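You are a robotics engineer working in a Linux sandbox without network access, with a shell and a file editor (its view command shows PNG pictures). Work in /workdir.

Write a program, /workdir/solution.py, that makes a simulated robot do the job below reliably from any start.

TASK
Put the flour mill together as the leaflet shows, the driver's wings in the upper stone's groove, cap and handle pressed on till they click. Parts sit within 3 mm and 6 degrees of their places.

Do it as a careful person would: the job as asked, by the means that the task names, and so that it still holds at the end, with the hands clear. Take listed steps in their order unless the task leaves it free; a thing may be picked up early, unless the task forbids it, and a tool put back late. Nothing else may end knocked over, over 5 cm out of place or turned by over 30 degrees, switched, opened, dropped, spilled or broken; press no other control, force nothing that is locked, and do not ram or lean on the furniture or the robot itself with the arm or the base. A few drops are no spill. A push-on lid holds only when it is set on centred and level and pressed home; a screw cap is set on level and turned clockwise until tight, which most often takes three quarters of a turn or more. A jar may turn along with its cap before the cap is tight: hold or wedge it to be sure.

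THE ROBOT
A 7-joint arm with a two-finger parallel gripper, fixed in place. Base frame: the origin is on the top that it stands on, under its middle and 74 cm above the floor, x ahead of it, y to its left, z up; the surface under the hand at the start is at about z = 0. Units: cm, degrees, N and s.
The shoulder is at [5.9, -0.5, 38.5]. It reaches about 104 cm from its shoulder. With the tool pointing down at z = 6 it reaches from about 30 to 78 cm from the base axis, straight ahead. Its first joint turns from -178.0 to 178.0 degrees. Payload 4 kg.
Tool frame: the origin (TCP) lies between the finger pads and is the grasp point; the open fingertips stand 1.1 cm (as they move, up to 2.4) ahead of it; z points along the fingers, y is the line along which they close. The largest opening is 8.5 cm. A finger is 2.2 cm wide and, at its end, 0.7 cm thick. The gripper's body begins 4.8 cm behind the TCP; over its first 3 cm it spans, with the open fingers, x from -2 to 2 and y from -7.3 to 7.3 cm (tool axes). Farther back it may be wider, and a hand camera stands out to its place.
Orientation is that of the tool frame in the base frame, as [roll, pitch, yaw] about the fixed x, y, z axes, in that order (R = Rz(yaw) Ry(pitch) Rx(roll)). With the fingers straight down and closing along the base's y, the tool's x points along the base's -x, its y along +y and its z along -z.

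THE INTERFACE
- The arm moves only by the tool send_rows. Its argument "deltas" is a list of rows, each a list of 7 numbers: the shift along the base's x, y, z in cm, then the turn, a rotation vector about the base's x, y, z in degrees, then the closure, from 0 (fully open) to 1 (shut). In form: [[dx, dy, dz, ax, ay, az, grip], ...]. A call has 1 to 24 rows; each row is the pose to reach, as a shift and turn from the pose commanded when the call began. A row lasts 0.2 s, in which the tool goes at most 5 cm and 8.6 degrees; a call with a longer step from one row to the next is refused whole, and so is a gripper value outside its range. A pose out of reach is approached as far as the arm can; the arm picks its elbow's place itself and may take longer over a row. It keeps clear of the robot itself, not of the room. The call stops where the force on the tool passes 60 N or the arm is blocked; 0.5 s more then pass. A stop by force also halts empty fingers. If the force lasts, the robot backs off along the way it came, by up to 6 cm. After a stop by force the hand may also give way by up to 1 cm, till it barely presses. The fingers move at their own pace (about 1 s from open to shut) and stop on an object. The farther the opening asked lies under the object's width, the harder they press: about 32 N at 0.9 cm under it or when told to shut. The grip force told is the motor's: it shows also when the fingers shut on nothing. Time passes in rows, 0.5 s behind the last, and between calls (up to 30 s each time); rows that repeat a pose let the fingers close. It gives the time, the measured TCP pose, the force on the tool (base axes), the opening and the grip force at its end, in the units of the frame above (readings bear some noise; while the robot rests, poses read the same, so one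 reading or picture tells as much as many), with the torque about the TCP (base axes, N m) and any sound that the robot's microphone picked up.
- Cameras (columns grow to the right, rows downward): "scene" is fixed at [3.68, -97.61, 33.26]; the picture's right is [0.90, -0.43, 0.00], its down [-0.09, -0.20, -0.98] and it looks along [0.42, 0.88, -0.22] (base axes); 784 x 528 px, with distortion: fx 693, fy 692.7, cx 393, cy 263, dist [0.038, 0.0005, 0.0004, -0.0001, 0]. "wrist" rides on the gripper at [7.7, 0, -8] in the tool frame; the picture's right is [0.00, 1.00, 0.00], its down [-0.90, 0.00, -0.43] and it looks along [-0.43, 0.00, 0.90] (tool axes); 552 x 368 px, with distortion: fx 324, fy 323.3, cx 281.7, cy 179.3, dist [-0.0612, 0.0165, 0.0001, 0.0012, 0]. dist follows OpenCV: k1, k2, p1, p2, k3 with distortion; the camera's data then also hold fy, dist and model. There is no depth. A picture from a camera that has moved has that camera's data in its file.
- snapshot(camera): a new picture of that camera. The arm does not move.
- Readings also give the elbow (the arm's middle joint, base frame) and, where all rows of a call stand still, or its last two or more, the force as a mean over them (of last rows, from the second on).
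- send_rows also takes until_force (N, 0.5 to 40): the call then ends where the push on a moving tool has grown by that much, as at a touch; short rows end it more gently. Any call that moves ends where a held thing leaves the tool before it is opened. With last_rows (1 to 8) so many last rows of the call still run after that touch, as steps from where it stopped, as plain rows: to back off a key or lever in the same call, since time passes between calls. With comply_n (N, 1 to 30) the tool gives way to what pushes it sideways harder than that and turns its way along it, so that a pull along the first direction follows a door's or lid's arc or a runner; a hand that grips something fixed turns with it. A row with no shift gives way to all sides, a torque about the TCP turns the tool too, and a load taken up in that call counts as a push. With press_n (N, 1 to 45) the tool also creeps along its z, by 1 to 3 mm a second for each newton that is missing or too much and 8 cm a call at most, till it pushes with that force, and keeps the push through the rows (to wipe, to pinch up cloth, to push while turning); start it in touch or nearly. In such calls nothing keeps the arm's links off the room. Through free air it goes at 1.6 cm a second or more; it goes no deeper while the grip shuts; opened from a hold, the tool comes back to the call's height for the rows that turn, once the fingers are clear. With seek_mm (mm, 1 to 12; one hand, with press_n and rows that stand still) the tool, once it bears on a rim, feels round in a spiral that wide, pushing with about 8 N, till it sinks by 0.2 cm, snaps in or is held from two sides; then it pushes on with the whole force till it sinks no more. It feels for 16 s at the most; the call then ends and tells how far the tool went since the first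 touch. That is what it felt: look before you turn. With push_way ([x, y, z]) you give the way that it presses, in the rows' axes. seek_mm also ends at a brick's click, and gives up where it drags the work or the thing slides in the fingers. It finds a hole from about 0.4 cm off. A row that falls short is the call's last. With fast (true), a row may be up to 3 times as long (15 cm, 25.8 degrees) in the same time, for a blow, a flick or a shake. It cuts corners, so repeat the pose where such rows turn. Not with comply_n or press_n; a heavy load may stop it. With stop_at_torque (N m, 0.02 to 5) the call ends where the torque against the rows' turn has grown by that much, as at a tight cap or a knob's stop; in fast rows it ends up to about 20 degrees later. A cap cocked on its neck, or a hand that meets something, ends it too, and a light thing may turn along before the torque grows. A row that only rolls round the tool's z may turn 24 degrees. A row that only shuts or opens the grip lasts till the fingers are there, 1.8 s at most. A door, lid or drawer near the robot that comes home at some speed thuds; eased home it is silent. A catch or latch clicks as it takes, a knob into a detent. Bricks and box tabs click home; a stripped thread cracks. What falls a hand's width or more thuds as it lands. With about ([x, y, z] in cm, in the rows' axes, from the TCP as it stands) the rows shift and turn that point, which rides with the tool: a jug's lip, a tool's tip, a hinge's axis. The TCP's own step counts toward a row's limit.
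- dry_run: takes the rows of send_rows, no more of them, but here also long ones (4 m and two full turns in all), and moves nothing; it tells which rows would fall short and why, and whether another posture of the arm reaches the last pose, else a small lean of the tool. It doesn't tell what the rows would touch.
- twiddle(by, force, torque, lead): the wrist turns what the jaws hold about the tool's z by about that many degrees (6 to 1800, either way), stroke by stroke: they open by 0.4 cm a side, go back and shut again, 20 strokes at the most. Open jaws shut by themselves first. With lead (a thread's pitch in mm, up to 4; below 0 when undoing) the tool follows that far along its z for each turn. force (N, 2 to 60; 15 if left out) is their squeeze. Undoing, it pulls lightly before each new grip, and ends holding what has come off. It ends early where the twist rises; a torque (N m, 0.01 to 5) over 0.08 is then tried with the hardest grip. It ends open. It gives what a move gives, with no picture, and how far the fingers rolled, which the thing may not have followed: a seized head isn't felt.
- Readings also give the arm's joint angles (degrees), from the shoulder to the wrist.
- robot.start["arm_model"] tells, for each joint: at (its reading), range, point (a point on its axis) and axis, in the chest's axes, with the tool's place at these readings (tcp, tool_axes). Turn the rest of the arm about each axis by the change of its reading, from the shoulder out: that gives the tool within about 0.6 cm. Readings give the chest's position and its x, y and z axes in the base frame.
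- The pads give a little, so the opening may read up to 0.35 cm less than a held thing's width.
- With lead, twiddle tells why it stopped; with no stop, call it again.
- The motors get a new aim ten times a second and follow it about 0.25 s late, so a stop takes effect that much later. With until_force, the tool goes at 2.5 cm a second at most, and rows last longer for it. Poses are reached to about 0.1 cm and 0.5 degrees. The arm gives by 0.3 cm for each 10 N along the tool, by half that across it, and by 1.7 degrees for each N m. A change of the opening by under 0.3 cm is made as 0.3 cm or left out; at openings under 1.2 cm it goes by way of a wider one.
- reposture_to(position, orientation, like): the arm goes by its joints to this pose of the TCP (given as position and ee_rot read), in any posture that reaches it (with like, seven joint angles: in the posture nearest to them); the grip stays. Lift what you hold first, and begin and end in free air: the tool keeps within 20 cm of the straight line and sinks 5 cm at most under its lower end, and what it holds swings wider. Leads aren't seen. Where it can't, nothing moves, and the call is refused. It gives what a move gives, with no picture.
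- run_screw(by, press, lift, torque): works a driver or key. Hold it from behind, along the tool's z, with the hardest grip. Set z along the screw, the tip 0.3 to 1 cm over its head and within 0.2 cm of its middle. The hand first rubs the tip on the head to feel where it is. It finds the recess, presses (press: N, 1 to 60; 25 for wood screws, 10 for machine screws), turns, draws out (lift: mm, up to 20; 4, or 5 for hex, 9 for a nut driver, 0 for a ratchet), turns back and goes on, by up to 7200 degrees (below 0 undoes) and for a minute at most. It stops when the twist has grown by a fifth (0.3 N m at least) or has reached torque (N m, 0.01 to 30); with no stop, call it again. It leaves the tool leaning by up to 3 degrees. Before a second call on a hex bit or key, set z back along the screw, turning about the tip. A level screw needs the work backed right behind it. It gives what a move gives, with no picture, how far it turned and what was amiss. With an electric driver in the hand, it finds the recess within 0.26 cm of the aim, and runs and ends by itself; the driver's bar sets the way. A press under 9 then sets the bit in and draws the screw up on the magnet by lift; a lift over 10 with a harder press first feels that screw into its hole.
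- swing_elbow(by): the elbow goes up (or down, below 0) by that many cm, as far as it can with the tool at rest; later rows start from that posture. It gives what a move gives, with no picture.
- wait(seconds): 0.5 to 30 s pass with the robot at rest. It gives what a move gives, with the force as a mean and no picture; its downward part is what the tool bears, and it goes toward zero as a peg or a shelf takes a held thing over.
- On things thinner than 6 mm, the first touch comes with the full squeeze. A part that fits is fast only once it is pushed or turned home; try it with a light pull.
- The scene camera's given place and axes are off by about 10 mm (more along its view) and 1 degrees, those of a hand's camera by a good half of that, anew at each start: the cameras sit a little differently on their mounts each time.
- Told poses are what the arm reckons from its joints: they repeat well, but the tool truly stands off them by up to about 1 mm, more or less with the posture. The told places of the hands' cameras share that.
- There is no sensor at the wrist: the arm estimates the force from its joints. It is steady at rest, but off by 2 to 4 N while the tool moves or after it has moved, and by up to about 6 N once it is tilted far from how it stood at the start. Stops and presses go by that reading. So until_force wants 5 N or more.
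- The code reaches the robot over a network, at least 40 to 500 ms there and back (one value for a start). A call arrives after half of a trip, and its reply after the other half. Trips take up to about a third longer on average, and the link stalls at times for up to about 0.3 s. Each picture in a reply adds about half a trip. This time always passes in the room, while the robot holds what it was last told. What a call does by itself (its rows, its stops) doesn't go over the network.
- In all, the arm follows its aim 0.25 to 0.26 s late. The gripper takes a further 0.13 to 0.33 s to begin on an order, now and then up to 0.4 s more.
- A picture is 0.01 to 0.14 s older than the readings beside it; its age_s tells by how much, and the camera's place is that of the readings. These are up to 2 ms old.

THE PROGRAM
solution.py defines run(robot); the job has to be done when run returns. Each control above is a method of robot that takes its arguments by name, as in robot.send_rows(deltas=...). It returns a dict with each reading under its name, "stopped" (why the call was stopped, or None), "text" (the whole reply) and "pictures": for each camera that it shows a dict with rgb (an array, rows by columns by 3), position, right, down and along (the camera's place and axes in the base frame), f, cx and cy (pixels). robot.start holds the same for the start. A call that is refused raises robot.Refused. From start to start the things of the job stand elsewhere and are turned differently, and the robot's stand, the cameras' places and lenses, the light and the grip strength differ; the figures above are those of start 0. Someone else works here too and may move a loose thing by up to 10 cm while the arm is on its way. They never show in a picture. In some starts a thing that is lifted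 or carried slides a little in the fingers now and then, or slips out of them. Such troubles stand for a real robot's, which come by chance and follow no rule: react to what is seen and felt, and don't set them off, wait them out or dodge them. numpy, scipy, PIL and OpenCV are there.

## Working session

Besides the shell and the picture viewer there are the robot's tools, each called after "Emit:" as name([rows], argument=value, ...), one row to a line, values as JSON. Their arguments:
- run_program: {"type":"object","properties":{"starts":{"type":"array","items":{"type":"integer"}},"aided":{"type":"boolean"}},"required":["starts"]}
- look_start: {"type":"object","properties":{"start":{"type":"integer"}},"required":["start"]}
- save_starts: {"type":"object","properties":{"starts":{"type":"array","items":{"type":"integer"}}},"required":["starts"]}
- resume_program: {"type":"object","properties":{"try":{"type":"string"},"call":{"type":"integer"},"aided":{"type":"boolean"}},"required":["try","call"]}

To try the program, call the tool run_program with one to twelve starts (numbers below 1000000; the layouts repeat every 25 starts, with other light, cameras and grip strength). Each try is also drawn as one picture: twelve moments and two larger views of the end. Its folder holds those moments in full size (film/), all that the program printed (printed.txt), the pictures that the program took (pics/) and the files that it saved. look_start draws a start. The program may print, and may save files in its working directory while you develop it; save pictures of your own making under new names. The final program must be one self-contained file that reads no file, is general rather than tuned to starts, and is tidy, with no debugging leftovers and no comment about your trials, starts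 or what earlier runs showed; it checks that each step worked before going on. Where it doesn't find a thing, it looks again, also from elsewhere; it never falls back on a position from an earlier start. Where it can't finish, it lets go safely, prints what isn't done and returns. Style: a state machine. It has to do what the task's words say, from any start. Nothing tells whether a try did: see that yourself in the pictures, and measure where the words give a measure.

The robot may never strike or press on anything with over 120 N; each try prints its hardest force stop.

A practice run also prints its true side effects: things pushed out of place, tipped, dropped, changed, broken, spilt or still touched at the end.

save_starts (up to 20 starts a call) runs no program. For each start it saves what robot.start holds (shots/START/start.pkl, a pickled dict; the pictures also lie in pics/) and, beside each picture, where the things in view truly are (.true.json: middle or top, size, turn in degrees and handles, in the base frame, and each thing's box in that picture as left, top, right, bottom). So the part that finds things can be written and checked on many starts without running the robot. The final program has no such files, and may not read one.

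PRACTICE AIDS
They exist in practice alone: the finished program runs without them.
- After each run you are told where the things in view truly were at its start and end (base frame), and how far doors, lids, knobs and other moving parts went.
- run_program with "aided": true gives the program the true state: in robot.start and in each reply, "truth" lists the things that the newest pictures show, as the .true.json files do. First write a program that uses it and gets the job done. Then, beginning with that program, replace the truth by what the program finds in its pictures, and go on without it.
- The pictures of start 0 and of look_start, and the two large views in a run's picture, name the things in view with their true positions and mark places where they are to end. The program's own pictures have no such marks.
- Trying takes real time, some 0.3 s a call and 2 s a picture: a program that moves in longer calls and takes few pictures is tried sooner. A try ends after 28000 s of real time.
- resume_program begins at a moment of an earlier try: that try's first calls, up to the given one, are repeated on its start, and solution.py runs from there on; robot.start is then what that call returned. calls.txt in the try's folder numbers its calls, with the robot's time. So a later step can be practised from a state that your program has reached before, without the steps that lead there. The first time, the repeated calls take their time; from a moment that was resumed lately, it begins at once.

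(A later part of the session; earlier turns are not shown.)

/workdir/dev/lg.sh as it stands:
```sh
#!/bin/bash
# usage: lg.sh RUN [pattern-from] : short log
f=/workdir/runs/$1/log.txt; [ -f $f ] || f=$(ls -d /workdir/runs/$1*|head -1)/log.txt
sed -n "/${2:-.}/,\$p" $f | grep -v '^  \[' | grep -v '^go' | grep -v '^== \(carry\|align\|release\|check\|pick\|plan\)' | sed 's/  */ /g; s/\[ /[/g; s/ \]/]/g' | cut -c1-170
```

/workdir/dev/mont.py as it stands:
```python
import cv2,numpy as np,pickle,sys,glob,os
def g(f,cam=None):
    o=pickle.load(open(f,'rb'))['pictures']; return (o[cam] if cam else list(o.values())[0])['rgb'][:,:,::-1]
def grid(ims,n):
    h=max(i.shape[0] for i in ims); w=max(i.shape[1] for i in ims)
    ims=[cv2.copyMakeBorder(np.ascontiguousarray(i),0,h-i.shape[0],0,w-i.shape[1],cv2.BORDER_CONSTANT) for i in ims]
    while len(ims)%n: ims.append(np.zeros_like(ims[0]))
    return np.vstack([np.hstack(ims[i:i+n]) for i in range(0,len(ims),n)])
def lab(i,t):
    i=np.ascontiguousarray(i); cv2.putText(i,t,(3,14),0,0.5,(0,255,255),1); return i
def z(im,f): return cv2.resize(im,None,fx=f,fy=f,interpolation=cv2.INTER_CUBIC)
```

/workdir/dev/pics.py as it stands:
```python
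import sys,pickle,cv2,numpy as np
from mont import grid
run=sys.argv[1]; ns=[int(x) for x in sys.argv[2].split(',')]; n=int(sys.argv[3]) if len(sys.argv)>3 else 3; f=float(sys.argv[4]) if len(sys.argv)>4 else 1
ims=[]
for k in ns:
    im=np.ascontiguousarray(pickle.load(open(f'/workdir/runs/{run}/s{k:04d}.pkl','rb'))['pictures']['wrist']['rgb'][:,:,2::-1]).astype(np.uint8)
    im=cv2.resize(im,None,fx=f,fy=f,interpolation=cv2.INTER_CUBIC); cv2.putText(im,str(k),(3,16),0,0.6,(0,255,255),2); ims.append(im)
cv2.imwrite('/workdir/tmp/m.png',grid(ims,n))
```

```bash
cd /workdir && grep -v '^  \[' runs/036_start24/log.txt | grep -v '^go' | awk '/== plan spindle/{c++} c>=1' | sed 's/  */ /g' | cut -c1-170 | head -90; cat dev/off.py
```

```text
== plan spindle
plan 0.0 [-0.14 0. 13. ] 0.3 [ 83.32 29.41 13.95 19.91 2.05 -83.95] 2.87 0.25 [ 48.59 51.46 17.03 -13.41 14.83 42.15] 2.87 False
== pick spindle
!! untangle [-8.5, 39.8, -61.2, 136.8, 2.2, 27.6, 168.8]
before pick [0.44] [-0.01 0.04 0.01 0.06 -0.04 -0. ]
gripped 0.92 0.87 [ 0.07 -0.07 0.04]
== carry spindle
== align spindle
held 0.37 [-0. 0.01 -1.41 0. 0.14 1.01] at [39.96 38.45 20.31] yaw -88.3 tilt 0.2 ERR [-0.04 0.15 -1.39] y0.7 t0 ***
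held 0.39 [0.01 0.03 0.01 0.04 0.17 0.03] at [39.98 38.51 19.73] yaw -89.0 tilt 0.4 ERR [-0.02 0.11 -1.37] y1.0 t0 ***
guide [0.3] [-0.07 0.02 -0. 0. 0. 0.03] at [39.95 39.73 3.53] yaw -179.2 tilt 0.0 ERR [-0.05 0.13 0.03] y0.8 t0
== insert spindle
 descend True -0.99 [0. 0. 0. 0. 0. 0.] [ 0.7 -2.1 -1.5] 0
held 0.29 [-0. 0.01 0.01 0.01 0.2 0.02] at [40. 38.51 10.85] yaw -89.5 tilt 0.2 ERR [-0. 0.21 -1.35] y0.5 t-1 ***
!! setback insert it finds nothing to rest on
== recover spindle
== carry spindle
== align spindle
held 0.31 [ 0.01 0.01 0. 0.03 -0.06 -0.98] at [40. 38.47 21.78] yaw -90.2 tilt 0.1 ERR [-0. 0.07 -1.32] y-0.2 t-1 ***
held 0.37 [ 0. 0.01 -0. 0.02 -0.02 0.04] at [40. 38.49 19.74] yaw -89.1 tilt 0.2 ERR [-0. 0.19 -1.36] y-0.1 t-1 ***
guide [0.32] [ 0.01 -0. -0. 0. 0. 0. ] at [39.96 39.73 3.53] yaw -179.2 tilt 0.0 ERR [-0.04 0.13 0.03] y0.8 t0
== insert spindle
 descend True -0.99 [0. 0. 0. 0. 0. 0.] [ 0.1 -0.4 -1.6] 0
held 0.29 [-0.01 0. 0.02 0. 0.19 0.02] at [39.95 38.45 10.84] yaw -89.1 tilt 0.1 ERR [-0.05 0.15 -1.36] y-0.1 t-1 ***
!! setback insert it finds nothing to rest on
== recover spindle
== put_back spindle
== carry spindle
== align spindle
held 0.36 [ 0. -0.02 0.01 -0.13 -0.05 2.01] at [ 9.31 29.17 12.08] yaw -178.4 tilt 0.1 ERR [ 0.11 0.07 -1.32] y2.6 t-1 ***
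held 0.43 [ 0. 0.01 0.02 -0.02 -0.08 -0.98] at [ 9.3 29.19 10.08] yaw 178.2 tilt 0.1 ERR [ 0.1 -0.01 -1.32] y1.2 t-1 ***
== insert spindle
 descend True -0.98 [0. 0. 0. 0. 0. 0.] [ 1.2 -0.8 -0.4] 0
held 0.35 [-0. -0. 0.02 0.1 -0.03 1.01] at [ 9.3 29.24 7.78] yaw -179.9 tilt 0.3 ERR [ 0.1 0.04 -1.32] y2.1 t-1 ***
== release spindle
== locate spindle
measure housing 0.5 at [40.03 39.71 3.51] yaw -179.3 tilt 0.0 ERR [0.03 0.11 0.01] y0.7 t0
measure spindle 0.31 at [ 9.28 29.22 7.76] yaw -88.9 tilt 0.2 ERR [-0.02 0.02 -1.04] y3.1 t0 ***
seek spindle 0.37 at [ 9.4 29.16 8.75] yaw 37.0 tilt 0.9 ERR [ 0.1 -0.04 -0.05] y39.0 t1
measure spindle 0.46 at [ 9.28 29.25 8.77] yaw 88.0 tilt 0.2 ERR [-0.02 0.05 -0.03] y0.0 t0
== plan spindle
plan 0.0 [-0.14 0. 13. ] 0.29 [ 83.33 29.43 13.97 19.81 1.54 -85.28] 2.87 0.25 [ 48.37 51.25 17.01 13.47 -14.79 -137.67] 2.87 False
== pick spindle
!! untangle [-8.4, 39.2, -60.8, 136.8, 1.2, 27.7, 169.7]
before pick [0.46] [ 0. 0.03 0. 0.06 -0.01 -0.06]
gripped 0.88 0.87 [ 0.1 -0.02 -0.07]
== carry spindle
== align spindle
held 0.32 [0.01 0.04 0.01 0.06 0.16 5.96] at [40.05 38.45 21.76] yaw 96.5 tilt 0.2 ERR [ 0.05 -0.05 0.06] y5.5 t0
held 0.37 [ 0. 0.04 -0. 0.03 0.06 0.84] at [40. 38.55 19.71] yaw 91.8 tilt 0.3 ERR [-0. 0.05 0.01] y6.8 t0
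guide [0.23] [ 0.04 -0.01 0. -0. 0. 0.01] at [40.07 39.7 3.52] yaw -179.3 tilt 0.0 ERR [0.07 0.1 0.02] y0.7 t0
== insert spindle
 descend False -0.02 [0. 0. 0. 0. 0. 0.] [0.3 0.9 0.1] 0
== release spindle
== check spindle
mill [0.44] at [40.04 39.71 3.52] yaw -179.2 tilt 0.0 ERR [0.04 0.11 0.02] y0.8 t0
spindle [ 0.03 -0.05 4. -0.02 -0.33 -93.4 ] at [40.05 38.47 11.81] yaw 87.4 tilt 0.3 ERR [0.05 0.07 0.01] y3.4 t0
check 0.37 [0.08 0.01] at [40.05 38.46 11.82] yaw 88.8 tilt 0.3 ERR [0.05 0.06 0.02] y4.8 t0
== locate spindle
measure driver 0.66 at [17.81 42.31 2.27] yaw -20.8 tilt 0.0 ERR [0.01 0.01 0.07] y0.2 t0
== plan driver
plan 2.0 [-0.6 0. 3.74] 0.75 [ 73.63 43.88 4.81 19.94 -1.53 -94.39] 3.66 1.83 [ 48.97 50.97 13.56 -14.91 -13.33 131.8 ] 4.36 False
== pick driver
before pick [0.56] [ 0.03 0.04 0. -0.02 -0.02 -0.06]
gripped 2.32 2.36 [ 0.04 -0.02 -0.04]
== carry driver
== align driver
held 0.52 [ 0.03 -0.02 0.03 -0.09 0.31 0.05] at [40.04 38.44 24.11] yaw -2.5 tilt 0.2 ERR [-0.06 -0.06 0.11] y0.5 t0
held 0.6 [ 0.02 -0. -0.01 0.1 0.21 0.02] at [40.09 38.44 22.13] yaw -2.4 tilt 0.4 ERR [-0.01 0.04 0.13] y0.6 t0
guide [0.36] [-0.03 -0.05 -0. 0.17 -0.1 0.05] at [40.04 38.44 11.81] yaw 87.4 tilt 0.4 ERR [0.04 0.04 0.01] y3.4 t0
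== insert driver
 descend False 0.1 [0. 0. 0. 0. 0. 0.] [-0.3 1.2 -0.5] 0
== release driver
== check driver
mill [0.51] at [40.02 39.71 3.51] yaw -179.3 tilt 0.0 ERR [0.02 0.11 0.01] y0.7 t0
spindle [ 0.03 -0.04 3.99 0.48 -0.84 -91.72] at [40.12 38.46 11.8 ] yaw 89.0 tilt 0.9 ERR [0.02 0.06 0. ] y-1.0 t-0
check 0.39 [0.17 0.03] at [40.18 38.47 11.02] yaw 1.6 tilt 0.5 ERR [0.08 0.07 0.02] y0.6 t0
== locate driver
measure spring 0.55 at [11.09 38.19 2.4 ] yaw -4.9 tilt 0.0 ERR [-0.11 -0.11 -0.2 ] y0.0 t0
== plan spring
plan 1.2 [-0.5 0. 4.07] 1.04 [ 82.07 38.97 4.88 9.07 17.83 -26.97] 4.06 0.62 [ 48.9 51.02 16.29 -14.9 -13.34 131.82] 4.06 False
== pick spring
!! untangle [49.7, 43.0, -17.8, 133.7, 56.5, -8.4, 68.5]
before pick [0.49] [-0.01 -0.02 -0. 0.01 0.03 -0.02]
gripped 2.12 2.06 [ 0.06 -0. -0.06]
== carry spring
== align spring
held 0.44 [ 0.02 -0.03 0.11 0.01 -0.15 -0.04] at [40.24 38.32 24.62] yaw -1.2 tilt 0.3 ERR [ 0.14 -0.08 -0.08] y0.0 t0
held 0.5 [ 0.03 -0.02 0.01 0.25 -0.32 -0.03] at [40.3 38.42 22.5 ] yaw -0.8 tilt 0.7 ERR [ 0.2 0.02 -0.1 ] y0.0 t1
guide [0.31] [ 0.02 -0.04 0. 0.14 0.07 0.26] at [40.13 38.44 11.81] yaw 89.3 tilt 1.0 ERR [0.03 0.04 0.01] y-0.7 t-0
import sys; sys.path.insert(0,'dev')
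exec(open('dev/lib.py').read())
class R: pass
def state(run,n):
    ck=max(int(f[-8:-4]) for f in glob.glob(f'runs/{run}/ck*') if int(f[-8:-4])<n)
    return pickle.load(open(f'runs/{run}/ck{ck:04d}.pkl','rb'))
def V(run,n):
    st,d,w,a,T=state(run,n)
    D=pickle.load(open(f'runs/{run}/s{n:04d}.pkl','rb')); c=D['pictures']['wrist']; v=View(c,campose(c)@inverse(a['told_mount']),d['mount'],d['table']); v.hand=(hand_shape(D['grip_width']),v.tool); v.screens=[v.hand]; v.truth={t['name']:t for t in D.get('truth') or []}; return v
def terr(name,at,v):
    t=v.truth.get(TN[name]); c=apply(at,PARTS[name].shape.middle)
    return 'no truth' if not t else f"{(c-t['centre']).round(2)} y{wrap(heading(at[:,0])-t['yaw'],PARTS[name].period or 1):.1f} tilt {angle(at[:3,2],Z):.1f}/{t['tilt']}"
def fixw(w):
    if 'fittings' in w['at']: f=w['at'].pop('fittings'); w['at'].update(socket=f,peg=f)
    return w
def world_of(run,n):
    st,d,w,a,T=state(run,n); W=World(); W.__dict__.update(fixw(w)); return W,d,T
def survey_of(run):
    fs=sorted(glob.glob(f'runs/{run}/ck*')); st,d,w,a,T=pickle.load(open(fs[1],'rb')); n1=int(fs[1][-8:-4]); vs=[]
    for f in sorted(glob.glob(f'runs/{run}/s0*.pkl')):
        if int(f[-8:-4])>n1: break
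        D=pickle.load(open(f,'rb')); c=D['pictures']['wrist']; v=View(c,campose(c)@inverse(a['told_mount']),d['mount'],d['table']); v.hand=(hand_shape(D['grip_width']),v.tool); v.screens=[v.hand]; vs.append(v)
    W=World(); W.__dict__.update(fixw(w)); S=Scout.__new__(Scout); S.world=W; S.held=None; S.passed_over=(); S.mount=d['mount']; S.table=d['table']
    class F: truth=T; log=sys.stdout; n=0
    REC[0]=F; return S,vs,T
def truth_of(n):
    T={}
    for k in (n,n%25,n%25+25):
        for f in glob.glob(f'shots/{k}/pics/*.true.json'):
            d=json.load(open(f)); d=d if isinstance(d,list) else d['things']
            for t in d: T.setdefault(t['name'],t)
    return T
def first_views(run,count=6):
    st,d,w,a,T=state(run,1); vs=[]
    for f in sorted(glob.glob(f'runs/{run}/s0*.pkl'))[:count]:
        D=pickle.load(open(f,'rb')); c=D['pictures']['wrist']; v=View(c,campose(c)@inverse(a['told_mount']),a['told_mount'],None); v.hand=(hand_shape(D['grip_width']),v.tool); v.screens=[v.hand]; vs.append(v)
    t=table_colour(vs)
    for v in vs: v.table=t
    return vs
def true_pose(name,T):
    t=T[TN[name]]; return pose(t['centre'])@turn(z=t['yaw'])@pose(-PARTS[name].shape.middle)
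def snaps(run,n,count):
    return [k for k in sorted(int(f[-8:-4]) for f in glob.glob(f'runs/{run}/s0*.pkl')+glob.glob(f'runs/{run}/s1*.pkl')) if k>n][:count]
def scout(run,n):
    W,d,T=world_of(run,n); S=Scout.__new__(Scout); S.world=W; S.held=None; S.passed_over=d['passed_over']; S.mount=d['mount']; S.table=d['table']
    class F: truth=dict(T); log=open('/dev/null','w'); n=0
    REC[0]=F; return S
```

```bash
cd /workdir && grep -n "^held" -B1 runs/036_start24/log.txt | grep -A1 snap | head -30 | cut -c1-150; python dev/pics.py 036_start19 225,228,234,215 2 1.3
```

```text
170-  [107] snap
171:held 0.53 [-0.13 -0.04  0.02 -0.05  0.21 -0.01] at [39.96 38.48 11.38] yaw -149.5 tilt 0.2 ERR [-0.04  0.08  0.08] y0.0 t0
--
174-  [110] snap
175:held 0.61 [-0.02  0.   -0.01 -0.05  0.17  0.03] at [40.08 38.57  9.4 ] yaw -149.5 tilt 0.2 ERR [-0.02  0.07  0.1 ] y0.0 t0
--
252-  [155] snap
253:held 0.33 [-0.35 -0.07 -0.82 -0.27  0.51  5.5 ] at [39.84 38.44 12.  ] yaw 6.1 tilt 0.7 ERR [-0.06  0.14 -0.1 ] y5.1 t-6
--
256-  [158] snap
257:held 0.47 [ 0.06 -0.08 -0.03  0.64  0.76 -1.07] at [40.02 38.33 10.79] yaw -0.4 tilt 1.0 ERR [-0.08  0.03 -0.21] y3.6 t-6
--
301-  [183] snap
302:held 0.4 [ 0.17  0.01 -0.01 -0.55 -0.17 -4.8 ] at [40.21 38.33  9.59] yaw -5.1 tilt 0.3 ERR [0.01 0.03 0.09] y-0.1 t0
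--
381-  [233] snap
382:held 0.37 [-0.    0.01 -1.41  0.    0.14  1.01] at [39.96 38.45 20.31] yaw -88.3 tilt 0.2 ERR [-0.04  0.15 -1.39] y0.7 t0 ***
--
385-  [236] snap
386:held 0.39 [0.01 0.03 0.01 0.04 0.17 0.03] at [39.98 38.51 19.73] yaw -89.0 tilt 0.4 ERR [-0.02  0.11 -1.37] y1.0 t0 ***
--
396-  [242] snap
397:held 0.29 [-0.    0.01  0.01  0.01  0.2   0.02] at [40.   38.51 10.85] yaw -89.5 tilt 0.2 ERR [-0.    0.21 -1.35] y0.5 t-1 ***
--
409-  [246] snap
410:held 0.31 [ 0.01  0.01  0.    0.03 -0.06 -0.98] at [40.   38.47 21.78] yaw -90.2 tilt 0.1 ERR [-0.    0.07 -1.32] y-0.2 t-1 ***
--
413-  [249] snap
414:held 0.37 [ 0.    0.01 -0.    0.02 -0.02  0.04] at [40.   38.49 19.74] yaw -89.1 tilt 0.2 ERR [-0.    0.19 -1.36] y-0.1 t-1 ***
--
```

View /workdir/tmp/m.png

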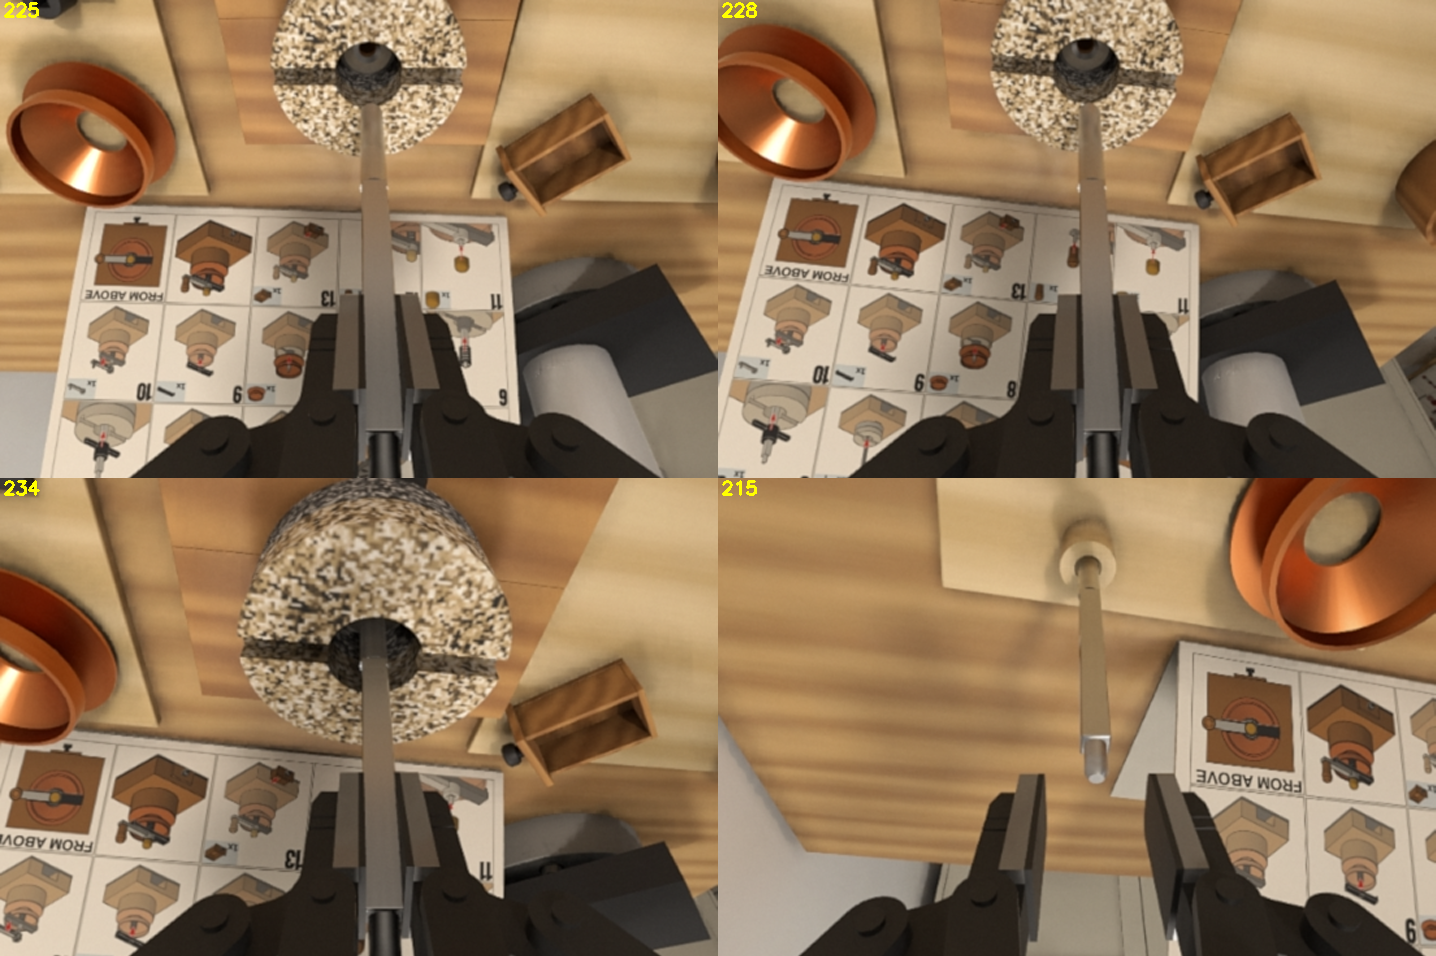

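```bash
cd /workdir && dev/lg.sh 036_start39 "== locate bed" | head -64; echo; echo ======; dev/lg.sh 036_start18 "== locate bed" | head -150
```

```text
== locate bed stone
measure bed stone 0.69 at [77.81 -6.55 2.16] yaw -0.2 tilt 0.0 ERR [0.01 -0.05 0.06] y0.0 t0
plan 2.0 [0. 3.21 3.45] 0.0 [-6.12 69.1 4.51 0. -0. 110.87] 5.58 0.8 [5.14 52.13 9.66 0.01 -0.01 -107.7] 5.58 False
before pick [0.57] [-0.02 0.02 -0. -0.05 -0.05 0.]
gripped 3.55 3.58 [-0.01 -0.01 0.06]
held 0.53 [-0.04 -0.05 0.02 0.35 0.24 -0.06] at [54.77 5.43 11.47] yaw -102.5 tilt 0.5 ERR [-0.03 0.03 0.07] y0.0 t0
held 0.6 [-0.01 -0.01 0.02 0.06 -0.11 -0.07] at [54.78 5.42 9.47] yaw -102.7 tilt 0.1 ERR [-0.02 0.02 0.07] y0.0 t0
guide [0.31] [-0.01 -0.05 0.02 0. 0.01 0.03] at [55.63 6.25 3.52] yaw 137.5 tilt 0.0 ERR [0.03 -0.05 0.02] y0.5 t0
== insert bed stone
 descend False 0.07 [0. 0. 0. 0. 0. 0.] [-0.7 0.2 -2.2] 0
mill [0.51] at [55.62 6.28 3.52] yaw 137.5 tilt 0.0 ERR [0.02 -0.02 0.02] y0.5 t0
check 0.69 [0.09 0.03] at [54.86 5.36 7.34] yaw -102.6 tilt 0.1 ERR [-0.04 -0.04 0.04] y0.0 t0
== locate bed stone
measure runner stone 0.53 at [91.21 -13.99 2.16] yaw 162.7 tilt 0.0 ERR [0.01 0.01 0.06] y0.7 t0
plan 3.5 [-0.72 3.23 3.85] 0.59 [-7.13 86.16 4.91 -5.32 -29.53 -10.21] 5.53 0.61 [9.27 51.1 12.27 -23.57 -18.55 -51.82] 5.53 False
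before pick [0.33] [-0.01 -0.03 0.01 -0.01 -0. 0.05]
gripped 3.39 3.53 [-0.06 -0.01 0.01]
held 0.23 [-0.03 -0.06 -1.54 -0.05 0.57 -5.54] at [54.56 5.59 11.25] yaw -48.3 tilt 0.7 ERR [0.16 -0.11 -0.85] y-1.3 t-9 ***
held 0.32 [0.04 -0.16 0.01 0.25 -0.38 -3.01] at [54.7 5.3 10.83] yaw -45.7 tilt 0.4 ERR [0.1 -0.1 -0.87] y-3.7 t-10 ***
held 0.31 [-0.02 0.01 0. 0.38 -0. 0.46] at [54.8 5.37 10.79] yaw -42.1 tilt 0.6 ERR [0.1 -0.13 -0.91] y-3.1 t-9 ***
guide [0.22] [0.01 0.01 0.01 -0. -0. -0.06] at [55.63 6.29 3.53] yaw 137.4 tilt 0.0 ERR [0.03 -0.01 0.03] y0.4 t0
== insert runner stone
 descend True -0.82 [0. 0. 0. 0. 0. 0.] [0.1 1.5 2.6] 0
held 0.19 [0.13 -0.16 0.1 -4.1 -5.99 -4.78] at [54.84 5.33 8.65] yaw -47.3 tilt 7.3 ERR [0.14 -0.07 -0.95] y-4.3 t6 ***
!! setback insert it finds nothing to rest on
== recover runner stone
held 0.21 [-0.03 0.03 -0.02 -0.04 0.25 0.62] at [54.78 5.33 12.71] yaw -42.1 tilt 0.2 ERR [-0.02 0.03 -0.99] y-4.1 t-8 ***
held 0.26 [0.01 -0.01 -0.02 -0.02 0.33 -0.11] at [54.77 5.39 10.8] yaw -42.8 tilt 0.3 ERR [-0.03 -0.01 -0.9] y-3.8 t-8 ***
guide [0.26] [0. -0. 0.01 0. -0. -0.] at [55.63 6.29 3.54] yaw 137.4 tilt 0.0 ERR [0.03 -0.01 0.04] y0.4 t0
== insert runner stone
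 descend True -0.77 [0. 0. 0. 0. 0. 0.] [-1.9 2.5 2.7] 0
held 0.21 [0.07 -0.06 0.06 -4.26 -5.94 -0.76] at [54.86 5.35 8.71] yaw -43.6 tilt 7.6 ERR [0.06 0.05 -0.99] y-4.6 t6 ***
!! setback insert it finds nothing to rest on
== recover runner stone
held 0.2 [-0.03 0.02 -0.01 -0.08 0.15 0.68] at [54.76 5.38 12.71] yaw -41.9 tilt 0.3 ERR [-0.04 0.08 -0.99] y-3.9 t-9 ***
held 0.25 [0.04 -0.05 -0.02 0.24 0.11 -0.23] at [54.86 5.3 10.78] yaw -42.6 tilt 0.4 ERR [-0.04 -0. -0.92] y-3.6 t-9 ***
guide [0.29] [-0.01 0.01 0. 0. -0. -0.] at [55.62 6.3 3.54] yaw 137.4 tilt 0.0 ERR [0.02 -0. 0.04] y0.4 t0
== insert runner stone
 descend False -0.71 [0. 0. 0. 0. 0. 0.] [-2. 1.1 -1.4] 0
mill [0.45] at [55.63 6.3 3.54] yaw 137.4 tilt 0.0 ERR [0.03 -0. 0.04] y0.4 t0
check 0.56 [0.23 0.02] at [54.83 5.32 9.54] yaw -40.7 tilt 0.2 ERR [0.03 0.02 0.04] y0.3 t0
== straighten runner stone
plan 0.6 [0. 3.21 2.85] 0.27 [8.66 51.51 11.28 -0.1 0.15 -49.39] 4.88
before pick [0.41] [0.01 -0.03 0.01 0.02 0.01 0.07]
gripped 3.55 3.58 [-0.04 -0. -0.02]
held 0.39 [0.06 -0.07 0.03 -0.19 0.46 -0.13] at [54.81 5.27 9.59] yaw -40.8 tilt 0.7 ERR [-0.09 -0.03 0.09] y-0.8 t1
nudged [-0.01 0.11 -0. 0. -0. -1.77] [-0.7 -0.5 -0.5] None
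mill [0.43] at [55.64 6.29 3.54] yaw 137.5 tilt 0.0 ERR [0.04 -0.01 0.04] y0.5 t0
check 0.56 [0.1 0.02] at [54.81 5.41 9.53] yaw -42.0 tilt 0.2 ERR [0.01 0.01 0.03] y-0.0 t0
== locate runner stone
measure spindle 0.51 at [26.49 21.58 8.71] yaw -137.6 tilt 0.1 ERR [-0.01 -0.02 -0.09] y-2.6 t0
plan 0.0 [-0.07 0. 13.02] 0.06 [46.46 29.83 13.93 0.81 10.01 -4.01] 2.87 0.06 [6.33 49.13 17.05 -6.57 7.53 41.12] 2.87 False
before pick [0.42] [-0.05 0.01 0.01 0.05 -0.02 0.09]
gripped 0.93 0.87 [-0.02 -0.07 0.04]
held 0.28 [-0.01 -0. 0.02 0.15 0.09 -3.98] at [54.74 5.33 21.76] yaw -136.6 tilt 0.2 ERR [-0.16 -0.07 -0.04] y-3.6 t0
held 0.31 [-0. 0. -0.01 0.16 -0.04 -0.94] at [54.78 5.4 19.69] yaw -133.7 tilt 0.3 ERR [-0.12 0. -0.01] y-4.7 t0
guide [0.29] [-0.03 0.03 -0. 0. -0. 0.] at [55.61 6.32 3.54] yaw 137.5 tilt 0.0 ERR [0.01 0.02 0.04] y0.5 t0
== insert spindle
 descend False -0.1 [0. 0. 0. 0. 0. 0.] [-0.1 0.3 0.7] 0
mill [0.37] at [55.64 6.3 3.53] yaw 137.4 tilt 0.0 ERR [0.04 0. 0.03] y0.4 t0
spindle [-0.03 -0.07 3.92 -0.13 0.46 93.12] at [54.8 5.38 11.75] yaw -129.5 tilt 0.4 ERR [0. -0.02 -0.05] y-1.5 t0
check 0.44 [0.1 0.08] at [54.8 5.39 11.75] yaw -130.5 tilt 0.4 ERR [0. -0.01 -0.05] y-2.5 t0
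== locate spindle
measure driver 0.64 at [46.32 21.57 2.22] yaw 135.2 tilt 0.0 ERR [0.02 -0.03 0.02] y0.2 t0

======
== locate bed stone
measure bed stone 0.64 at [75.13 0.15 2.1] yaw -0.8 tilt 0.0 ERR [0.13 -0.05 -0.] y0.0 t0
plan 2.0 [0. 3.21 3.45] 0.0 [-0.55 66.02 4.45 0. -0. 104.71] 5.58 0.8 [15.34 47.89 9.65 0.02 -0.01 -8.63] 5.58 False
before pick [0.5] [-0.01 0.02 0.01 -0.03 -0.04 -0.03]
gripped 3.51 3.58 [0.04 0.03 0.01]
held 0.49 [-0.04 -0.06 0.01 -0.69 0.12 -0.02] at [52.6 9.42 11.45] yaw 7.1 tilt 0.7 ERR [0.2 0.02 0.05] y0.0 t1
held 0.57 [-0. -0.01 0. -0. 0.08 -0.08] at [52.59 9.5 9.42] yaw 6.5 tilt 0.1 ERR [0.19 0. 0.02] y0.0 t0
guide [0.57] [0.06 -0.08 0.01 -0.01 -0.01 -0.02] at [53.63 10.15 3.52] yaw 126.7 tilt 0.0 ERR [0.23 -0.05 0.02] y-0.3 t0
== insert bed stone
 descend False 0.02 [0. 0. 0. 0. 0. 0.] [-1.7 -0.3 -1.5] 0
mill [0.52] at [53.61 10.2 3.51] yaw 126.7 tilt 0.0 ERR [0.21 -0. 0.01] y-0.3 t0
check 0.66 [0.02 0.05] at [52.59 9.45 7.32] yaw 6.9 tilt 0.6 ERR [0.09 0.05 0.02] y0.0 t1
== locate bed stone
measure runner stone 0.53 at [85.69 -11.57 2.09] yaw 102.7 tilt 0.0 ERR [0.19 -0.07 -0.01] y-0.3 t0
plan 1.5 [-1.21 3.01 3.07] 0.88 [-9.87 78.17 4.05 -12.16 -15.88 142.54] 5.58 0.87 [14.19 49.81 11.48 12.18 15.86 -37.45] 5.58 False
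before pick [0.43] [0.01 0.04 0.01 -0.04 -0.08 -0.06]
gripped 3.66 3.58 [0. 0.04 -0.01]
held 0.39 [0.03 0.02 0.03 -0.38 0.51 -0.42] at [52.63 9.45 12.85] yaw -53.4 tilt 0.8 ERR [0.13 0.05 0.05] y-0.4 t-0
held 0.48 [0.01 0.01 0. -0.03 0.09 -0.13] at [52.59 9.5 10.88] yaw -53.5 tilt 0.2 ERR [0.19 -0. 0.08] y-0.5 t0
guide [0.54] [0.01 0.01 -0. -0.01 -0. 0.06] at [53.61 10.2 3.51] yaw 126.8 tilt 0.0 ERR [0.21 0. 0.01] y-0.2 t0
== insert runner stone
 descend False -0.0 [0. 0. 0. 0. 0. 0.] [-1.6 -0.8 -2.1] 0
mill [0.46] at [53.63 10.23 3.51] yaw 126.8 tilt 0.0 ERR [0.23 0.03 0.01] y-0.2 t0
check 0.58 [0.04 0.05] at [52.63 9.5 9.54] yaw -53.4 tilt 0.2 ERR [0.23 -0. 0.04] y-0.4 t0
== locate runner stone
measure spindle 0.45 at [23.14 25.27 8.72] yaw -129.0 tilt 0.1 ERR [0.14 0.17 -0.08] y6.0 t0
plan 0.0 [0.07 0. 13.02] 0.06 [55.84 30.61 13.94 0.81 9.89 -4.84] 2.87 0.06 [11.52 47.64 17.03 -4.26 9.03 25.24] 2.87 False
before pick [0.33] [-0.01 -0.05 0.01 -0.04 -0.12 -0.12]
gripped 0.93 0.87 [0.03 -0.02 -0.03]
held 0.31 [0.02 -0.04 -0.04 0.08 -0.05 -2.] at [52.65 9.44 21.68] yaw 35.1 tilt 0.1 ERR [0.25 0.14 0.08] y-1.9 t0
held 0.34 [-0. -0. -0. 0.1 0. -0.98] at [52.61 9.45 19.7] yaw 35.5 tilt 0.2 ERR [0.21 0.15 0.1] y-3.5 t0
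guide [0.35] [0.02 0. -0. 0. -0. -0.03] at [53.66 10.23 3.51] yaw 126.7 tilt 0.0 ERR [0.26 0.03 0.01] y-0.3 t0
== insert spindle
 descend False 0.03 [0. 0. 0. 0. 0. 0.] [-0.3 0.3 1.4] 0
mill [0.45] at [53.66 10.24 3.51] yaw 126.8 tilt 0.0 ERR [0.26 0.04 0.01] y-0.2 t0
spindle [0.01 0.01 3.92 0.22 -0.16 -88.34] at [52.66 9.47 11.73] yaw 38.5 tilt 0.2 ERR [0.26 0.07 -0.07] y-1.5 t0
check 0.38 [0.06 0.08] at [52.65 9.49 11.73] yaw 37.9 tilt 0.0 ERR [0.25 0.09 -0.07] y-2.1 t0
== locate spindle
measure driver 0.66 at [52.34 31.31 2.21] yaw 137.1 tilt 0.0 ERR [0.14 0.01 0.01] y-0.9 t0
plan 2.0 [-0.6 0. 3.74] 0.25 [33.46 56.06 4.75 19.43 4.72 -76.34] 4.36 1.76 [10.85 47.87 13.55 17.98 8.75 -64.] 4.36 False
before pick [0.54] [0.05 -0.02 -0. -0.03 -0.01 0.01]
gripped 2.33 2.36 [-0.01 -0.08 -0.]
held 0.49 [-0.04 -0.01 0.02 -0.35 -0.19 0.23] at [52.67 9.43 24.16] yaw 128.9 tilt 0.3 ERR [0.17 0.03 0.06] y-0.1 t0
held 0.56 [-0.01 0. -0. 0.01 -0.33 -0.11] at [52.7 9.45 22.12] yaw 128.3 tilt 0.5 ERR [0.2 0.05 0.02] y-0.7 t1
guide [0.39] [-0.04 -0.02 0. 0.04 -0.11 -0.13] at [52.64 9.46 11.73] yaw 38.4 tilt 0.2 ERR [0.24 0.06 -0.07] y-1.6 t0
== insert driver
 descend False -0.01 [0. 0. 0. 0. 0. 0.] [-1.5 -0.2 2.9] 0
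mill [0.44] at [53.62 10.23 3.51] yaw 126.8 tilt 0.0 ERR [0.22 0.03 0.01] y-0.2 t0
spindle [0.01 0.02 3.93 -0.3 0.52 -88.69] at [52.56 9.54 11.73] yaw 38.2 tilt 0.5 ERR [0.16 0.04 -0.07] y-0.8 t1
check 0.4 [0.08 0.03] at [52.6 9.53 11.] yaw 127.3 tilt 0.3 ERR [0.2 0.03 -0.] y0.3 t0
== locate driver
measure spring 0.57 at [47.83 39.92 1.36] yaw 0.5 tilt 0.0 ERR [0.13 0.12 -0.24] y0.0 t0
plan 0.2 [0. 0. 3.51] 0.0 [43.66 57.82 3.28 0. 0. 1.83] 4.06 1.53 [11.49 47.56 15.71 0. -0.02 115.36] 4.06 False
before pick [0.51] [0.02 -0.06 0. -0. 0.03 0.]
gripped 2.15 2.06 [0.05 -0.05 -0.01]
held 0.41 [0.03 -0.01 0.02 -0.13 0.09 -0.01] at [52.52 9.56 24.49] yaw 128.5 tilt 0.2 ERR [0.12 -0.04 -0.21] y0.0 t0
held 0.46 [0.05 -0.02 0.01 -0.53 -0.66 -0.05] at [52.57 9.57 22.49] yaw 128.4 tilt 0.9 ERR [0.17 -0.03 -0.21] y0.0 t1
guide [0.26] [0.01 0.01 0. -0.03 0.03 -0.] at [52.56 9.55 11.73] yaw 38.2 tilt 0.6 ERR [0.16 0.05 -0.07] y-0.8 t1
== insert spring
 descend False -0.29 [0. 0. 0. 0. 0. 0.] [0.4 0.9 0.2] 0
mill [0.45] at [53.64 10.3 3.5] yaw 127.0 tilt 0.0 ERR [0.24 0.1 0.] y-0.0 t0
spindle [0.01 0.02 3.9 -0.33 0.57 -88.34] at [52.58 9.62 11.71] yaw 38.6 tilt 0.6 ERR [0.18 0.12 -0.09] y0.6 t-0
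check 0.43 [0.24 0.12] at [52.57 9.76 13.87] yaw 127.4 tilt 2.1 ERR [0.17 0.06 0.07] y0.0 t2
== locate spring
measure hoop 0.57 at [75.37 -24.79 3.74] yaw -2.0 tilt 0.0 ERR [0.17 -0.09 0.04] y0.0 t0
plan 0.0 [-0.21 5.47 5.56] 0.56 [-20.05 68.22 6.6 29.96 1.6 -86.94] 2.74 0.83 [6.71 43.73 13.97 21.11 21.3 -44.72] 2.04 False
before pick [0.42] [-0.02 0.02 0.01 0.06 -0.04 -0.]
gripped 0.78 0.74 [-0.06 -0.02 0.02]
held 0.24 [0.02 0.01 -0.29 -0.16 0.14 -0.06] at [52.64 9.49 25.31] yaw 141.9 tilt 0.3 ERR [0.54 -0.31 -0.29] y0.0 t-5 ***
held 0.3 [0.01 0.02 0. -0.12 0.09 -0.07] at [52.64 9.55 23.53] yaw 141.8 tilt 0.4 ERR [0.54 -0.25 -0.27] y0.0 t-5 ***
guide [0.16] [-0.04 -0.07 -0. -0. -0. 0.07] at [53.6 10.24 3.5] yaw 127.0 tilt 0.0 ERR [0.2 0.04 -0.] y0.0 t0
== insert hoop
 descend False 4.5 [0. 0. 0. 0. 0. 0.] [-0.7 1. 2.1] 0
== rock hoop
 rock 3.54 [-2.1 1.2 0.1]
 rock 3.06 [-1.9 -1.5 8.5]
 rock 2.3 [-2.1 0.7 5.5]
 rock 2.81 [-3.5 -3.3 29.4]
 rock 1.86 [-0.3 3.5 12.6]
 rock 0.97 [2.1 -1.2 5.7]
 rock 0.52 [-2.7 4.8 12.9]
 rock -0.23 [2.6 -3.7 7.8]
 rock 0.94 [-2.4 0.5 2.]
 rock -0.7 [2.8 -2.4 7.8]
 rock 0.99 [-2.5 0.1 3.2]
 rock -0.79 [3.3 -4. 7.8]
 rock 0.18 [0.6 1.7 25.9]
 rock -0.77 [3.4 -4.1 7.9]
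 rock 0.0 [2.2 2. 20.8]
 rock -0.59 [5.9 -5.2 10.2]
 rock 0.28 [-6. -5.2 32.6]
mill [0.42] at [53.52 10.24 3.5] yaw 126.9 tilt 0.0 ERR [0.12 0.04 -0.] y-0.1 t0
spindle [0.04 -0.05 3.92 -1.69 0.52 -87.19] at [52.33 9.64 11.71] yaw 39.7 tilt 1.6 ERR [0.13 0.14 -0.09] y-7.3 t-0
check 0.34 [0.66 1.4] at [52. 9.84 10.17] yaw 141.5 tilt 1.2 ERR [0.6 -0.36 -0.53] y0.0 t-18 ***
== rock hoop
 rock 1.18 [-6.1 -6.9 22.7]
 rock 0.14 [1.1 3.2 4.]
 rock 0.3 [-3.6 -9.9 28.5]
 rock -0.82 [1.9 4.1 3.4]
 rock -0.66 [1.8 4.4 9.4]
 rock -0.87 [2.2 4.1 4.1]
 rock -0.68 [1.3 4. 9.2]
mill [0.43] at [53.65 10.27 3.5] yaw 126.8 tilt 0.0 ERR [0.25 0.07 -0.] y-0.2 t0
spindle [0.04 -0.05 3.92 -1.49 -1.67 -85.19] at [52.45 9.39 11.71] yaw 41.6 tilt 2.1 ERR [0.15 0.09 -0.09] y-5.4 t0
check 0.41 [0.6 0.95] at [52.06 9.61 9.81] yaw 141.7 tilt 0.4 ERR [0.46 0.11 -0.29] y0.0 t-13
== rock hoop
 rock 0.25 [-0.4 2.1 8.6]
 rock -0.58 [2. 5. 3.8]
 rock -0.68 [-0.3 4.4 8.6]
 rock -0.88 [2.9 4.8 5.1]
 rock -0.6 [-1. 5. 11.2]
 rock -0.9 [1.7 4.6 3.9]
mill [0.43] at [53.56 10.24 3.5] yaw 126.8 tilt 0.0 ERR [0.16 0.04 0.] y-0.2 t0
spindle [0.04 -0.05 3.92 -0.78 -1.89 -81.73] at [52.45 9.32 11.72] yaw 45.0 tilt 1.9 ERR [0.15 0.02 -0.08] y-5.0 t-0
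check 0.41 [0.6 0.67] at [52. 9.59 9.48] yaw 141.6 tilt 0.9 ERR [0.3 0.19 -0.62] y0.0 t-11 ***
== rock hoop
 rock -0.22 [2.1 3.5 5.8]
 rock -0.89 [2.6 5.5 4.2]
 rock -0.55 [-0.3 5.1 10.8]
 rock -0.89 [2. 5. 4.3]
 rock -0.58 [0.4 4.6 11.]
mill [0.43] at [53.64 10.33 3.5] yaw 126.8 tilt 0.0 ERR [0.24 0.13 -0.] y-0.2 t0
spindle [0.04 -0.05 3.91 -0.94 -2.42 -80.25] at [52.51 9.34 11.7] yaw 46.6 tilt 2.4 ERR [0.21 0.04 -0.1] y-5.4 t0
check 0.41 [0.46 0.71] at [52.21 9.53 9.52] yaw 141.5 tilt 0.9 ERR [0.51 0.13 -0.48] y0.0 t-11 ***
== rock hoop
 rock -0.22 [-0.4 4.5 3.4]
 rock 0.13 [0.2 -3. 23.7]
 rock -0.86 [0.3 6.3 5.4]
 rock -0.67 [0.6 4.3 10.2]
 rock -0.92 [-0.2 6.6 4.3]
 rock -0.69 [-0.6 5.2 8.7]
mill [0.44] at [53.53 10.23 3.5] yaw 126.7 tilt 0.0 ERR [0.13 0.03 -0.] y-0.3 t0
spindle [0.04 -0.05 3.93 -0.7 -2.02 -78.05] at [52.44 9.29 11.72] yaw 48.7 tilt 2.0 ERR [0.14 0.09 -0.08] y-3.3 t-0
check 0.41 [0.46 0.62] at [52.08 9.45 9.48] yaw 141.3 tilt 0.4 ERR [0.18 0.25 -0.42] y0.0 t-10
== rock hoop
 rock -0.22 [4.4 1.8 5.1]
 rock -0.71 [2.2 4.5 8.2]
 rock -0.74 [2.3 3.1 7.2]
 rock -0.69 [4.4 3.5 9.1]
 rock -0.76 [3.6 4.3 6.8]
mill [0.43] at [53.6 10.33 3.5] yaw 126.8 tilt 0.0 ERR [0.2 0.13 -0.] y-0.2 t0
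spindle [0.04 -0.05 3.92 -1.09 -1.93 -77.02] at [52.46 9.4 11.72] yaw 49.8 tilt 2.1 ERR [0.16 0.1 -0.08] y-4.2 t0
check 0.43 [0.49 0.8] at [52.19 9.42 9.56] yaw 141.6 tilt 1.4 ERR [0.29 0.12 -0.34] y0.0 t-9
== rock hoop
 rock -0.18 [-0.9 4.4 2.7]
 rock -0.71 [-0.1 5.9 10.8]
 rock -0.91 [0.2 6.8 6.]
 rock -0.71 [-1.2 6.8 9.9]
 rock -0.89 [0.4 5.4 3.9]
mill [0.43] at [53.53 10.2 3.5] yaw 126.8 tilt 0.0 ERR [0.13 0. -0.] y-0.2 t0
```

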